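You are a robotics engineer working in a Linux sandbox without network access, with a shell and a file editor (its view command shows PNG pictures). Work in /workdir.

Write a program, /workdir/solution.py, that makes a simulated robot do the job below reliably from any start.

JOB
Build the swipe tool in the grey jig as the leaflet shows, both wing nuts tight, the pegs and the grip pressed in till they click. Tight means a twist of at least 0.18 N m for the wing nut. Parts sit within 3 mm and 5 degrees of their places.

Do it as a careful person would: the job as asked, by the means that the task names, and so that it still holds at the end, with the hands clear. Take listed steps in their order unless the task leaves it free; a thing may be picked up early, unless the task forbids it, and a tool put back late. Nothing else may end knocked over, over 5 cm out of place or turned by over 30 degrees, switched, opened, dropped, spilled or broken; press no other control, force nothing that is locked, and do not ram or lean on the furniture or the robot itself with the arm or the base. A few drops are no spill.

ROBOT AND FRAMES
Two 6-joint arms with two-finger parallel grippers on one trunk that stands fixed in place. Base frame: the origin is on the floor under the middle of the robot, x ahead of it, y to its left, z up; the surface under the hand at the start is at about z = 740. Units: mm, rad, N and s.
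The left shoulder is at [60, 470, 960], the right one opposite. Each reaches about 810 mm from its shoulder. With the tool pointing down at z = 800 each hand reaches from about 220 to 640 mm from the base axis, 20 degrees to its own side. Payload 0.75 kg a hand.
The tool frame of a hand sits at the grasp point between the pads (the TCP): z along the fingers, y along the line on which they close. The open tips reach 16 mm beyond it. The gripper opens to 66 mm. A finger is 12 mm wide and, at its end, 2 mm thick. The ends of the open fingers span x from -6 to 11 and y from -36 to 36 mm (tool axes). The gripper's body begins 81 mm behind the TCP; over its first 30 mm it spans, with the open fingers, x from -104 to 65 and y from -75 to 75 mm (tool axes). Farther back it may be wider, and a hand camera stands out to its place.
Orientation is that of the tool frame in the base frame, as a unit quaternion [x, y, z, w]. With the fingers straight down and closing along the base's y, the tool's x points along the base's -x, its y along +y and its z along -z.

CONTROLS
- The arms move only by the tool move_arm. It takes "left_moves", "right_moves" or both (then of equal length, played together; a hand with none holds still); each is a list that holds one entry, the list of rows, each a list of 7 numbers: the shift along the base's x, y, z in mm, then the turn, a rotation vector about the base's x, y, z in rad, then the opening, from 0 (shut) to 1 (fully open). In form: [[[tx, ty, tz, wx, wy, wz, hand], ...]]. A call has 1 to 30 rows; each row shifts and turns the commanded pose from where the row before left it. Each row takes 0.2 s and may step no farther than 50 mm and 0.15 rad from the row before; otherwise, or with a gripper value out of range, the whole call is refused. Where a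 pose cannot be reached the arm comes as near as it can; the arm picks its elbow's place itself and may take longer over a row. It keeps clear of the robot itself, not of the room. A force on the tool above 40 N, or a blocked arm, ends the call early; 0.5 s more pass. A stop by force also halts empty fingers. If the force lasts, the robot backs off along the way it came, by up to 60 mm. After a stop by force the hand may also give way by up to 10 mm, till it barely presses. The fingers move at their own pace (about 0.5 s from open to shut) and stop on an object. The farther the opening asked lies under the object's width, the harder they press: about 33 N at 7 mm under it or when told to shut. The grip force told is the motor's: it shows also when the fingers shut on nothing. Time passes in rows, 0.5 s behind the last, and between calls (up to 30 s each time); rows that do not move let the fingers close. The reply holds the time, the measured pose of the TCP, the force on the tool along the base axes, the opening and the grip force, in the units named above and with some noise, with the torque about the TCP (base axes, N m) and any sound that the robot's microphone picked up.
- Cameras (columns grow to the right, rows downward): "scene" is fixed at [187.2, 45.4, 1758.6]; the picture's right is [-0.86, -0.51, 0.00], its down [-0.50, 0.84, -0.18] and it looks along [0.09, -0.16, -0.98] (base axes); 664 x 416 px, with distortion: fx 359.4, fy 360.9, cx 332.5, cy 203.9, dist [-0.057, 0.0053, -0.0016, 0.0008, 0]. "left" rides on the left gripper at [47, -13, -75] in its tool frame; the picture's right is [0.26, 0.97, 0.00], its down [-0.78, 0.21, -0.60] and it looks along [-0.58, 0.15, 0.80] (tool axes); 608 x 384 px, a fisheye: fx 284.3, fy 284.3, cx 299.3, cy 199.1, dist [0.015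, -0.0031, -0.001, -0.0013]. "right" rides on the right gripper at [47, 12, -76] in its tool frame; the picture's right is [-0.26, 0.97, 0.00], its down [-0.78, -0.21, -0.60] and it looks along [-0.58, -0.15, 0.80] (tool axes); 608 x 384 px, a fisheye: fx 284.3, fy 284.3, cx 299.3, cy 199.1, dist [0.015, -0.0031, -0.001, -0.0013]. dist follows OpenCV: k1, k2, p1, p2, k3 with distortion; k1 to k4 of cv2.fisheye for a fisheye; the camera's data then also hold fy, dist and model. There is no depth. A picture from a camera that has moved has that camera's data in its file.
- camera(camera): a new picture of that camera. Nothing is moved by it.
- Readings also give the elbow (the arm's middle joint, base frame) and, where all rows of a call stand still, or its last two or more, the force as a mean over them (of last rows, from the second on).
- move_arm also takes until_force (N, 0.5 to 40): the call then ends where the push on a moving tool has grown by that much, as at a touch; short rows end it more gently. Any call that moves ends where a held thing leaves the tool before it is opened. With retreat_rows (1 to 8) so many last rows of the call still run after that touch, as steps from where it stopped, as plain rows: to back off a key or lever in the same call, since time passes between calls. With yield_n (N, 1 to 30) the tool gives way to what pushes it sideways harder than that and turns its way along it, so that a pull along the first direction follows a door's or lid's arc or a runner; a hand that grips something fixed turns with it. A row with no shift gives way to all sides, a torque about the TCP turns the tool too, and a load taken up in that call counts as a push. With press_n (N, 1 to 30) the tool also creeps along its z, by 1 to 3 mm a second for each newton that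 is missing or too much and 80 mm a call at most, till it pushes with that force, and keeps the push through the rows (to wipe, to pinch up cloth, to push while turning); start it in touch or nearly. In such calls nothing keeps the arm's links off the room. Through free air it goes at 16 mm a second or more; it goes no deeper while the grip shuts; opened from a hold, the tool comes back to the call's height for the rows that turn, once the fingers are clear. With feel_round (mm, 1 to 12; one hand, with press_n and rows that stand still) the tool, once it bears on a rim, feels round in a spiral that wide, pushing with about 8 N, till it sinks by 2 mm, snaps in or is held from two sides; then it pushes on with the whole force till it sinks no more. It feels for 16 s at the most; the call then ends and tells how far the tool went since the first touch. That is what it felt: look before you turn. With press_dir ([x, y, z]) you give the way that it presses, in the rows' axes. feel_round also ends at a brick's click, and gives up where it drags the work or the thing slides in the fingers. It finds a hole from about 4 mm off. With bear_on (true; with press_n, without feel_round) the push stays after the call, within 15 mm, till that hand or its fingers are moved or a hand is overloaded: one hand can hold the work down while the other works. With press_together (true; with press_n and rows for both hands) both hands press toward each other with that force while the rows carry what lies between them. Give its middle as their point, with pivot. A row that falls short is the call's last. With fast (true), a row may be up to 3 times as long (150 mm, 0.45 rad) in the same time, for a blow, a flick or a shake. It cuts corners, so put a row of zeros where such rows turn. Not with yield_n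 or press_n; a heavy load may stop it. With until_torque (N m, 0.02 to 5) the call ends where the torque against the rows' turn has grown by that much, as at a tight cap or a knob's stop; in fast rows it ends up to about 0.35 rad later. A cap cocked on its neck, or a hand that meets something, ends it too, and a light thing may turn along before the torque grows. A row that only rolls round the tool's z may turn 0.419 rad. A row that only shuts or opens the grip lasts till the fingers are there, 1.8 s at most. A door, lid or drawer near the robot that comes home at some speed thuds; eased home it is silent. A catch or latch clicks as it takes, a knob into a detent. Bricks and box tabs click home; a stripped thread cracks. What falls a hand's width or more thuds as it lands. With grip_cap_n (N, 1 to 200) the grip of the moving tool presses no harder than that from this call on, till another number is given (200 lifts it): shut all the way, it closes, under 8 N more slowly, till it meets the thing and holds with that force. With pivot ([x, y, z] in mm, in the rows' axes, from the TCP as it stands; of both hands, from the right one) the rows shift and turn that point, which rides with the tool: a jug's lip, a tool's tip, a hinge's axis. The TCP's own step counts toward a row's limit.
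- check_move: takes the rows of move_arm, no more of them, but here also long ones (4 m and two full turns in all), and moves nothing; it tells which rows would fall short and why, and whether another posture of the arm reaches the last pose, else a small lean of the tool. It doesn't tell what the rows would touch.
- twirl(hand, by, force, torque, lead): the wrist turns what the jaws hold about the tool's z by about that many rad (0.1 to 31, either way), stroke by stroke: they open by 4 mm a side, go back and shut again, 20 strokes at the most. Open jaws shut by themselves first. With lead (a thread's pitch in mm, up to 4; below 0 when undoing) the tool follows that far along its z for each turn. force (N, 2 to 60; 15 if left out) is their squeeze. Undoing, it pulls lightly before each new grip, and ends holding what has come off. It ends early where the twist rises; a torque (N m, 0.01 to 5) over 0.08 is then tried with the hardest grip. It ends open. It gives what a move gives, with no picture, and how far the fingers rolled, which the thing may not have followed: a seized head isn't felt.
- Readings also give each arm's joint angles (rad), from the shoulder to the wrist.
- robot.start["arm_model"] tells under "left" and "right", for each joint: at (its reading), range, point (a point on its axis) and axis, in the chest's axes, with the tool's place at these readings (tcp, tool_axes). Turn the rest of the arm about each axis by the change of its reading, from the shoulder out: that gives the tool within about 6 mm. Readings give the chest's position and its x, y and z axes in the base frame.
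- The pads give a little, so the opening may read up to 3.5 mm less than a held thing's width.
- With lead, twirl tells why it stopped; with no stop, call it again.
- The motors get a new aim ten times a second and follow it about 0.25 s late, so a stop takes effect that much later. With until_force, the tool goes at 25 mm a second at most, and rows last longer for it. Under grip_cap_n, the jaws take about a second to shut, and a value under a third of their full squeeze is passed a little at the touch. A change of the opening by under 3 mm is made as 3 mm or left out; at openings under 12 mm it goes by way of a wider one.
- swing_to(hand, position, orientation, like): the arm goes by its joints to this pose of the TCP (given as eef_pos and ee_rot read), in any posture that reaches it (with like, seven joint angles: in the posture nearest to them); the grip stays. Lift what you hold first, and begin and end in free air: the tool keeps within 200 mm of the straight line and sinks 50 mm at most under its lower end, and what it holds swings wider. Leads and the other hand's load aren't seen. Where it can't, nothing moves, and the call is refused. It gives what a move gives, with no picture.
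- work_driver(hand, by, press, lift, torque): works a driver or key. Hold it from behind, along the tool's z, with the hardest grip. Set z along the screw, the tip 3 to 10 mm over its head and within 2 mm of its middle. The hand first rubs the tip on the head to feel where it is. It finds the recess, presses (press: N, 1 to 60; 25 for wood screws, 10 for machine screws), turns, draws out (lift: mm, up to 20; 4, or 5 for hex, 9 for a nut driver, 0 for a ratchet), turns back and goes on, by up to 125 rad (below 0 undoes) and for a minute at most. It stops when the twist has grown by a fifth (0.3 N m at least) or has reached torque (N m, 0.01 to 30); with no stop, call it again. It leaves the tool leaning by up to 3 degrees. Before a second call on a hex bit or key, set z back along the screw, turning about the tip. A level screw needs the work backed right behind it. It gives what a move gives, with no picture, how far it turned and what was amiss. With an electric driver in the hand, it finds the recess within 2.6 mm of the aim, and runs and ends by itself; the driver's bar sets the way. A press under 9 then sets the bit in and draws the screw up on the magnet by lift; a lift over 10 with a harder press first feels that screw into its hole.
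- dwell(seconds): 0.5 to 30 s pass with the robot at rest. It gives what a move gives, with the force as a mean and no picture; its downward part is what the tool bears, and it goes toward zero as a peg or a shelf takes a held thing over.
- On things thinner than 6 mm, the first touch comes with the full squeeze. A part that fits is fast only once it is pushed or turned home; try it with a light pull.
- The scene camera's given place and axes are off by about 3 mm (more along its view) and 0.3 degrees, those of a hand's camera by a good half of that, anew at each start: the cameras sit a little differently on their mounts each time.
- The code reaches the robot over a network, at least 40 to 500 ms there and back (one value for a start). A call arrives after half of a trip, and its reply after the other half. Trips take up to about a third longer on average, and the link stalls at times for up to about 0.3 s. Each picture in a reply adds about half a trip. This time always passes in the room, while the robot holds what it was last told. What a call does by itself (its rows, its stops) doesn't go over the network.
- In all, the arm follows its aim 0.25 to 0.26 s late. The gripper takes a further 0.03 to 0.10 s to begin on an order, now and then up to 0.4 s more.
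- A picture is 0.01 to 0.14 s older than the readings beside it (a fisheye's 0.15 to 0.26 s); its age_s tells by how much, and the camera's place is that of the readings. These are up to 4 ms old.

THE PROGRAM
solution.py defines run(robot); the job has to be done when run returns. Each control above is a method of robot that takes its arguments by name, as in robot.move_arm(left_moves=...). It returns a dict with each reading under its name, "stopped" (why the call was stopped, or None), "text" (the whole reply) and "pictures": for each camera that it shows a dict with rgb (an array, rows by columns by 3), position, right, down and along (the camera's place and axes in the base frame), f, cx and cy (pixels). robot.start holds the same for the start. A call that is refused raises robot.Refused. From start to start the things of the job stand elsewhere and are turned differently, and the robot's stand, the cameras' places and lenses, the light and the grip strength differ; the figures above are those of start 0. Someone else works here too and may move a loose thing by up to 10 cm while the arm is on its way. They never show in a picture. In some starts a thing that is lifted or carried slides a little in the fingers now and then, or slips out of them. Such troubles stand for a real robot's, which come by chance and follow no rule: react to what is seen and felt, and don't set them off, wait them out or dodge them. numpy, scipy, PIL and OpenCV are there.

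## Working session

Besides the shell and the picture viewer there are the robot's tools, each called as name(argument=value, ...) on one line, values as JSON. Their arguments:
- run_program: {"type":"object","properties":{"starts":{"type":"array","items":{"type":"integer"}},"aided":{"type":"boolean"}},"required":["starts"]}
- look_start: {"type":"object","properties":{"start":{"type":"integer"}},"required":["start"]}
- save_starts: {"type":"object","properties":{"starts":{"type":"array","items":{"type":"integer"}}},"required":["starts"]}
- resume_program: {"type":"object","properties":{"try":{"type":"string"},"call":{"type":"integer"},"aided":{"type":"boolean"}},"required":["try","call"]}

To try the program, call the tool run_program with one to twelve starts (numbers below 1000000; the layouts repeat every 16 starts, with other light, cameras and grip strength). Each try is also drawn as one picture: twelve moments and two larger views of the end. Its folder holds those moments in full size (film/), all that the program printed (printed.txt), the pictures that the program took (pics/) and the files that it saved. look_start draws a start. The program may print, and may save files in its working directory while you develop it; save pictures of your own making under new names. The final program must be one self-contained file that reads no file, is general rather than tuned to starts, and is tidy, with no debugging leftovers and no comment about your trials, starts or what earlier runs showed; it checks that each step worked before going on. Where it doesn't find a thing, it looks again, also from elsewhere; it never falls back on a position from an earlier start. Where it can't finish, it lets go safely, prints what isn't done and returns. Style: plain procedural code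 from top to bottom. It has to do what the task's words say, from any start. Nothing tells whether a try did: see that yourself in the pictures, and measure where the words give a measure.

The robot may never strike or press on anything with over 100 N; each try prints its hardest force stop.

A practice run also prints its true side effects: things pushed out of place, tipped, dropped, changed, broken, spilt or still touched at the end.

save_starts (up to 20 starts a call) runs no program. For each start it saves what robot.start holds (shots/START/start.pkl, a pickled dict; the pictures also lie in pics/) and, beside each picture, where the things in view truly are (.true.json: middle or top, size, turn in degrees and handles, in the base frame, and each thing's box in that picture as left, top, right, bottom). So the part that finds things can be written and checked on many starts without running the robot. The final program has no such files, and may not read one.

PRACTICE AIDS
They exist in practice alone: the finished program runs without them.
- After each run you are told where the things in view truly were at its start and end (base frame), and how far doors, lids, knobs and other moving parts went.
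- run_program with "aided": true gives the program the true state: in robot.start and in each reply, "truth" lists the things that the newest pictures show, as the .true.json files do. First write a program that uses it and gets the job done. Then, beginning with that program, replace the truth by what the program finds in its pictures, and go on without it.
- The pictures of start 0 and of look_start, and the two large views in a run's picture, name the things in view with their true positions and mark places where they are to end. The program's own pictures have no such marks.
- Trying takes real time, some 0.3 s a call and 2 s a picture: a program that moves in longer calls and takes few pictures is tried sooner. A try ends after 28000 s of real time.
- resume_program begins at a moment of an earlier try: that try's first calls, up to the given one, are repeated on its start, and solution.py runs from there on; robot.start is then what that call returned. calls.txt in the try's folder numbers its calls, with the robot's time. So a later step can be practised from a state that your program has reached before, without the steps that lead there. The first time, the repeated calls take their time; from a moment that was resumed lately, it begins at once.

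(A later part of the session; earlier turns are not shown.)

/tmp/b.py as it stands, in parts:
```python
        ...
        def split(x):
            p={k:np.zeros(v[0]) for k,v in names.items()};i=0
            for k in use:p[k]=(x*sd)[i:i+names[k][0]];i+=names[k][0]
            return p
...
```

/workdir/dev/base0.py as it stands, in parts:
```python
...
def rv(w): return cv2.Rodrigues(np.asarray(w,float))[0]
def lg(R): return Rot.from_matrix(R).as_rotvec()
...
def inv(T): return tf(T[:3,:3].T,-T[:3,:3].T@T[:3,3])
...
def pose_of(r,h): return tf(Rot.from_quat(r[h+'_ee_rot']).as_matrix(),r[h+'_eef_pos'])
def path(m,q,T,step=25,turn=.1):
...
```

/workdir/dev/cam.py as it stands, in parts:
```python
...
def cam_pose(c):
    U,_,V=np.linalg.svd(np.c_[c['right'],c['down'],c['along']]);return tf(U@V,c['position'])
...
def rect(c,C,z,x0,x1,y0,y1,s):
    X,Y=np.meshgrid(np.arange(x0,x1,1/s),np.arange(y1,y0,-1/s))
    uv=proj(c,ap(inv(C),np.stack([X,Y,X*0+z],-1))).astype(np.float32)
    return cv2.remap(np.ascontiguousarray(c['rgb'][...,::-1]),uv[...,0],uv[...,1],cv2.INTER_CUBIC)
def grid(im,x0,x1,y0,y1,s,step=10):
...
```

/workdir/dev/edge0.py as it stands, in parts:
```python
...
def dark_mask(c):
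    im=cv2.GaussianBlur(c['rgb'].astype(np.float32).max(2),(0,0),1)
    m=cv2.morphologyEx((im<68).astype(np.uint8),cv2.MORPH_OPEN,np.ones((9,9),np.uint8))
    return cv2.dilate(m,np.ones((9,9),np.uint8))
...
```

```bash
cd /workdir && python3 - <<'E'
import json,pickle,sys
sys.path.insert(0,'dev')
from cam import *
for s in range(16):
    st=pickle.load(open(f'shots/{s}/start.pkl','rb'))
    if s<5:
      for h in('left','right'):
        M=inv(pose_of(st,h))@cam_pose(st['pictures'][h]);c=st['pictures'][h]
        print(s,h,M[:3,3],lg(M[:3,:3])*1000,c['f'],c['cx'],c['cy'],st['chest position'])
for s in range(16):
    t=json.load(open(f'shots/{s}/pics/000_scene.true.json'))['things']
    print(s,' | '.join(f"{x['name'].split()[-1]} z{x['centre'][2]:.0f} y{x.get('yaw')} t{x.get('tilt')} {x.get('foot_top_z')}" for x in t if x['name'] in('wing nut','guide peg','teal grip')))
print([x for x in t if x['name'] in('wing nut','guide peg','teal grip')])
E
```

```text
0 left [ 47.8  -13.03 -75.61] [-545.68 -417.88 1262.81] 284.3 299.3 199.1 [0.1, 0.0, 959.9]
0 right [ 47.71  11.78 -75.42] [-450.17 -580.67 1760.08] 284.3 299.3 199.1 [0.1, 0.0, 959.9]
1 left [ 47.43 -12.59 -75.43] [-542.16 -415.63 1265.5 ] 284.3 299.3 199.1 [-0.1, 0.0, 959.9]
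1 right [ 47.75  12.24 -75.  ] [-447.07 -580.72 1759.7 ] 284.3 299.3 199.1 [-0.1, 0.0, 959.9]
2 left [ 47.26 -12.92 -75.73] [-543.3  -419.93 1263.66] 284.3 299.3 199.1 [-0.0, -0.1, 960.0]
2 right [ 47.2   11.51 -75.33] [-448.6  -582.21 1757.82] 284.3 299.3 199.1 [-0.0, -0.1, 960.0]
3 left [ 47.17 -12.92 -75.32] [-543.15 -419.39 1264.01] 284.3 299.3 199.1 [-0.1, 0.0, 959.8]
3 right [ 47.18  11.74 -75.36] [-449.02 -583.5  1759.88] 284.3 299.3 199.1 [-0.1, 0.0, 959.8]
4 left [ 47.75 -12.53 -75.4 ] [-542.7  -418.66 1263.45] 284.3 299.3 199.1 [-0.2, -0.0, 960.1]
4 right [ 48.1   12.59 -75.42] [-446.47 -584.43 1759.2 ] 284.3 299.3 199.1 [-0.2, -0.0, 960.1]
0 nut z761 y-179.0 t90 [754.0, 768.0] | nut z747 y-32.0 t90 [740.0, 754.0] | peg z751 y-95.0 t111 [739.0, 764.0] | peg z751 y-105.0 t110 [739.0, 763.0] | grip z751 y0.0 t0 [740.0, 761.0]
1 nut z747 y88.0 t90 [740.0, 754.0] | nut z761 y-140.0 t90 [754.0, 768.0] | peg z747 y-7.0 t90 [740.0, 754.0] | peg z747 y3.0 t90 [740.0, 754.0] | grip z751 y112.0 t0 [740.0, 762.0]
2 nut z747 y126.0 t90 [740.0, 754.0] | nut z747 y-127.0 t90 [740.0, 754.0] | peg z747 y151.0 t90 [740.0, 754.0] | peg z747 y89.0 t90 [740.0, 754.0] | grip z750 y-87.0 t34 [734.0, 766.0]
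3 nut z747 y-84.0 t90 [740.0, 754.0] | nut z747 y-155.0 t90 [740.0, 754.0] | peg z747 y-14.0 t90 [740.0, 754.0] | peg z747 y-52.0 t90 [740.0, 754.0] | grip z751 y165.0 t0 [740.0, 761.0]
4 nut z747 y159.0 t90 [740.0, 754.0] | nut z747 y88.0 t90 [740.0, 754.0] | peg z747 y-73.0 t90 [740.0, 754.0] | peg z747 y-156.0 t90 [740.0, 754.0] | grip z751 y162.0 t0 [740.0, 761.0]
5 nut z747 y-149.0 t90 [740.0, 754.0] | nut z747 y-117.0 t90 [740.0, 754.0] | peg z747 y54.0 t90 [740.0, 754.0] | peg z747 y33.0 t90 [740.0, 754.0] | grip z751 y93.0 t0 [740.0, 761.0]
6 nut z747 y-87.0 t90 [740.0, 754.0] | nut z747 y131.0 t90 [740.0, 754.0] | peg z747 y81.0 t90 [740.0, 754.0] | peg z747 y79.0 t90 [740.0, 754.0] | grip z751 y-176.0 t0 [740.0, 761.0]
7 nut z747 y-116.0 t90 [740.0, 754.0] | nut z751 y114.0 t57 [733.0, 769.0] | peg z747 y-65.0 t90 [740.0, 754.0] | peg z747 y180.0 t90 [740.0, 754.0] | grip z751 y-145.0 t0 [740.0, 761.0]
8 nut z747 y-91.0 t90 [740.0, 754.0] | nut z747 y131.0 t90 [740.0, 754.0] | peg z747 y161.0 t90 [740.0, 754.0] | peg z747 y30.0 t90 [740.0, 754.0] | grip z750 y10.0 t34 [734.0, 766.0]
9 nut z746 y-177.0 t118 [735.0, 756.0] | nut z747 y82.0 t90 [740.0, 754.0] | peg z747 y-68.0 t90 [740.0, 754.0] | peg z747 y-67.0 t90 [740.0, 754.0] | grip z751 y5.0 t0 [740.0, 761.0]
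10 nut z747 y-20.0 t90 [740.0, 754.0] | nut z749 y114.0 t79 [733.0, 766.0] | peg z747 y-99.0 t90 [739.0, 755.0] | peg z747 y-159.0 t90 [740.0, 754.0] | grip z751 y-118.0 t0 [740.0, 762.0]
11 nut z747 y141.0 t90 [740.0, 754.0] | nut z747 y7.0 t90 [740.0, 754.0] | peg z747 y63.0 t90 [740.0, 754.0] | peg z747 y101.0 t90 [740.0, 754.0] | grip z753 y-2.0 t5 [739.0, 768.0]
12 nut z748 y-33.0 t78 [733.0, 763.0] | nut z760 y-25.0 t118 [749.0, 770.0] | peg z747 y-84.0 t90 [740.0, 754.0] | peg z747 y-168.0 t90 [740.0, 754.0] | grip z754 y-17.0 t5 [738.0, 769.0]
13 nut z747 y-115.0 t90 [740.0, 754.0] | nut z750 y-160.0 t93 [735.0, 765.0] | peg z747 y-84.0 t90 [740.0, 754.0] | peg z747 y35.0 t90 [740.0, 754.0] | grip z751 y100.0 t0 [740.0, 761.0]
14 nut z747 y-170.0 t90 [740.0, 754.0] | nut z747 y-19.0 t90 [740.0, 754.0] | peg z747 y18.0 t90 [740.0, 754.0] | peg z747 y31.0 t90 [740.0, 754.0] | grip z751 y58.0 t0 [740.0, 761.0]
15 nut z761 y-144.0 t90 [754.0, 768.0] | nut z747 y-122.0 t90 [740.0, 754.0] | peg z747 y-151.0 t90 [740.0, 754.0] | peg z747 y-9.0 t90 [740.0, 754.0] | grip z754 y49.0 t7 [738.0, 770.0]
[{'name': 'wing nut', 'centre': [505.0, -312.0, 761.0], 'size': [32.0, 14.0, 18.0], 'yaw': -144.0, 'tilt': 90, 'foot_top_z': [754.0, 768.0], 'box': [497, 268, 507, 283]}, {'name': 'wing nut', 'centre': [590.0, -98.0, 747.0], 'size': [32.0, 14.0, 18.0], 'yaw': -122.0, 'tilt': 90, 'foot_top_z': [740.0, 754.0], 'box': [437, 182, 444, 194]}, {'name': 'guide peg', 'centre': [572.0, -287.0, 747.0], 'size': [14.0, 14.0, 32.0], 'yaw': -151.0, 'tilt': 90, 'foot_top_z': [740.0, 754.0], 'box': [503, 238, 510, 253]}, {'name': 'guide peg', 'centre': [559.0, -214.0, 747.0], 'size': [14.0, 14.0, 32.0], 'yaw': -9.0, 'tilt': 90, 'foot_top_z': [740.0, 754.0], 'box': [469, 223, 482, 235]}, {'name':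 'teal grip', 'centre': [298.0, -257.0, 754.0], 'size': [26.0, 96.0, 22.0], 'yaw': 49.0, 'tilt': 7, 'foot_top_z': [738.0, 770.0], 'box': [395, 329, 433, 348]}]
```

```bash
cd /workdir && python3 - <<'E'
import json,pickle,sys
sys.path.insert(0,'dev')
from cam import *
np.set_printoptions(precision=4)
for s in (0,5):
    st=pickle.load(open(f'shots/{s}/start.pkl','rb'))
    for h in ('right','left'):
        print(s,h,st['arm_model'][h])
# ideal model check
def FK(q,sh,L=199.7):
    R=rv([0,0,q[0]]);p=np.array(sh,float)
    R=R@rv([0,q[1],0]);p=p+R@[60,0,300]
    R=R@rv([0,q[2],0]);p=p+R@[0,0,0]
    return R,p
E
```

```text
0 right {'at': [0.68347, 0.02042, 0.0, 1.66504, 0.00209, 1.46887, 0.67928], 'range': [[-3.05433, 3.05433], [-1.81514, 1.22173], [0.0, 0.0], [0.03491, 3.10669], [-3.05433, 3.05433], [-1.8326, 2.19911], [-3.05433, 3.05433]], 'point': [[60.0, -470.0, -48.0], [60.0, -470.0, 0.0], [60.0, -470.0, 0.0], [110.9, -428.5, 298.7], [265.0, -303.0, 275.8], [342.0, -240.3, 264.4], [340.8, -241.0, 159.6]], 'axis': [[0.0, 0.0, 1.0], [-0.6315, 0.7753, 0.0], [0.0, 0.0, 0.0], [-0.6315, 0.7753, 0.0], [0.7702, 0.6274, -0.1145], [-0.6314, 0.7755, 0.0021], [-0.0112, -0.0065, -0.9999]], 'slides': [False, False, False, False, False, False, False], 'tcp': [339.8, -241.6, 64.6], 'tool_axes': [[-0.9999, -0.0031, 0.0105], [-0.0032, 1.0, -0.0065], [-0.0104, -0.0065, -0.9999]]}
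0 left {'at': [1.06413, 0.3475, 0.0, 1.07006, 0.00262, 1.74184, 1.06064], 'range': [[-3.05433, 3.05433], [-1.81514, 1.22173], [0.0, 0.0], [0.03491, 3.10669], [-3.05433, 3.05433], [-1.8326, 2.19911], [-3.05433, 3.05433]], 'point': [[60.0, 470.0, -48.1], [60.0, 470.0, 0.0], [60.0, 470.0, 0.0], [136.7, 331.7, 261.8], [232.6, 158.9, 292.3], [280.6, 72.5, 307.6], [279.4, 74.0, 202.9]], 'axis': [[0.0, 0.0, -1.0], [0.8744, 0.4852, 0.0], [0.0, 0.0, 0.0], [0.8744, 0.4852, 0.0], [-0.4795, 0.8642, -0.1526], [0.8746, 0.4848, -0.0026], [0.0108, -0.0143, 0.9998]], 'slides': [False, False, False, False, False, False, False], 'tcp': [278.5, 75.3, 107.9], 'tool_axes': [[-0.9999, 0.0031, 0.0101], [0.0033, 0.9999, 0.0142], [-0.01, 0.0143, -0.9998]]}
5 right {'at': [0.562, 0.03508, 0.0, 1.60326, -0.00122, 1.51966, 0.55833], 'range': [[-3.05433, 3.05433], [-1.81514, 1.22173], [0.0, 0.0], [0.03491, 3.10669], [-3.05433, 3.05433], [-1.8326, 2.19911], [-3.05433, 3.05433]], 'point': [[60.0, -470.0, -48.0], [60.0, -470.0, 0.0], [60.0, -470.0, 0.0], [119.3, -432.7, 297.7], [288.1, -326.4, 284.2], [372.5, -273.2, 277.5], [371.2, -274.2, 172.8]], 'axis': [[0.0, 0.0, 1.0], [-0.5328, 0.8462, 0.0], [0.0, 0.0, 0.0], [-0.5328, 0.8462, 0.0], [0.8443, 0.5316, -0.0675], [-0.5329, 0.8462, -0.0012], [-0.0132, -0.0097, -0.9999]], 'slides': [False, False, False, False, False, False, False], 'tcp': [370.0, -275.1, 77.8], 'tool_axes': [[-0.9999, -0.0029, 0.0124], [-0.003, 0.9999, -0.0097], [-0.0124, -0.0097, -0.9999]]}
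5 left {'at': [0.9327, 0.41329, 0.0, 1.09066, 0.00157, 1.65492, 0.92764], 'range': [[-3.05433, 3.05433], [-1.81514, 1.22173], [0.0, 0.0], [0.03491, 3.10669], [-3.05433, 3.05433], [-1.8326, 2.19911], [-3.05433, 3.05433]], 'point': [[60.0, 470.0, -48.1], [60.0, 470.0, 0.0], [60.0, 470.0, 0.0], [164.2, 329.4, 250.8], [283.1, 169.1, 264.2], [342.5, 89.0, 270.9], [341.3, 90.3, 166.2]], 'axis': [[0.0, 0.0, -1.0], [0.8033, 0.5956, 0.0], [0.0, 0.0, 0.0], [0.8033, 0.5956, 0.0], [-0.5943, 0.8015, -0.0668], [0.8033, 0.5955, -0.0015], [0.0115, -0.0129, 0.9999]], 'slides': [False, False, False, False, False, False, False], 'tcp': [340.3, 91.6, 71.2], 'tool_axes': [[-0.9999, 0.0044, 0.0107], [0.0045, 0.9999, 0.0128], [-0.0107, 0.0129, -0.9999]]}
```

```bash
cd /workdir && python3 - <<'E'
import pickle,sys
sys.path.insert(0,'dev')
from edge0 import *
F=pickle.load(open('/tmp/fit_004_start3.pkl','rb'))
print(type(F),len(F));print(type(F[0]),F[0].keys() if isinstance(F[0],dict) else [type(x) for x in F[0]])
E
ls /tmp/*.py /tmp/*.pkl 2>/dev/null
```

```text
<class 'list'> 66
<class 'tuple'> [<class 'int'>, <class 'numpy.ndarray'>, <class 'dict'>]
/tmp/a.py
/tmp/b.py
/tmp/c.py
/tmp/fit_004_start15.pkl
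/tmp/fit_004_start3.pkl
```

```bash
cd /workdir && cat > /tmp/a.py <<'E'
import pickle,sys
sys.path.insert(0,'dev')
from edge0 import *
out=[]
for nm in('004_start3',):
  LOG,st=pickle.load(open(f'runs/{nm}/log.pkl','rb'))
  F=pickle.load(open(f'/tmp/fit_{nm}.pkl','rb'))
  for z in(-8,0):
    S=[]
    for i,T,d in F:
        if d is None or d['frac']<.6 or len(d['idx'])<100: continue
        c=dict(LOG[i]['pic']);m=dark_mask(c)
        rgb=c['rgb'].copy();rgb[m>0]=0;c['rgb']=rgb
        im=rect(c,inv(T),z,-185,50,-125,125,3.5).astype(np.float32)
        c['rgb']=np.dstack([(m==0)*255]*3).astype(np.uint8)
        ok=rect(c,inv(T),z,-185,50,-125,125,3.5)>250
        im[~ok]=np.nan;S.append(im)
    im=np.nan_to_num(np.nanmedian(np.array(S[:30]),0)).clip(0,255)
    im=(255*(im/255)**.8).astype(np.uint8)
    out.append(grid(im,-185,50,-125,125,3.5))
cv2.imwrite('/tmp/m.png',np.hstack(out))
E
python3 /tmp/a.py 2>&1 | tail -3
```

```text
    c=dict(LOG[i]['pic']);m=dark_mask(c)
           ~~~~~~^^^^^^^
KeyError: 'pic'
```

View /tmp/m.png

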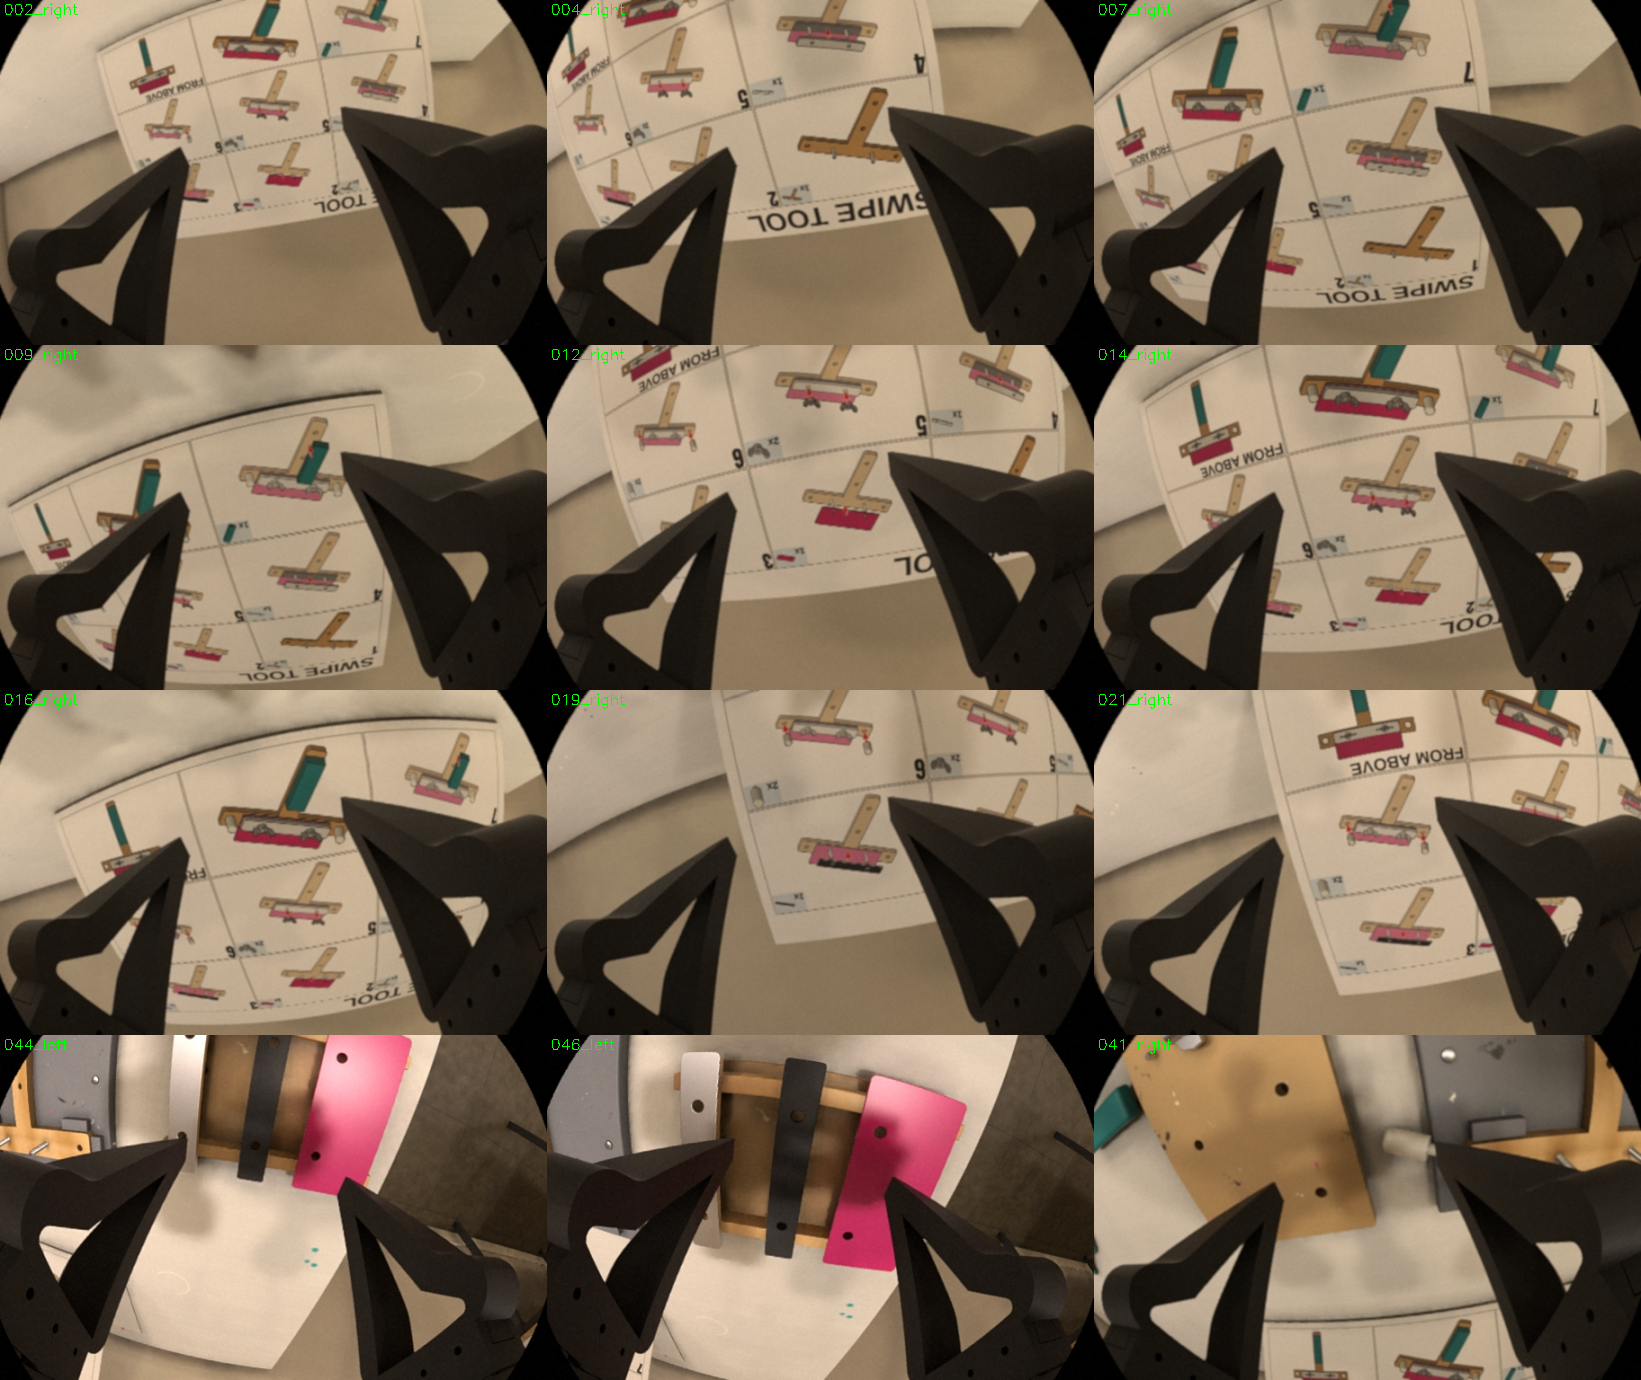

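```bash
cd /workdir && sed -i "s/  F=pickle/  LOG=[e for e in LOG if 'pic' in e]\n  F=pickle/" /tmp/a.py && rm /tmp/m.png && python3 /tmp/a.py 2>&1 | tail -3
```

```text
(no output)
```

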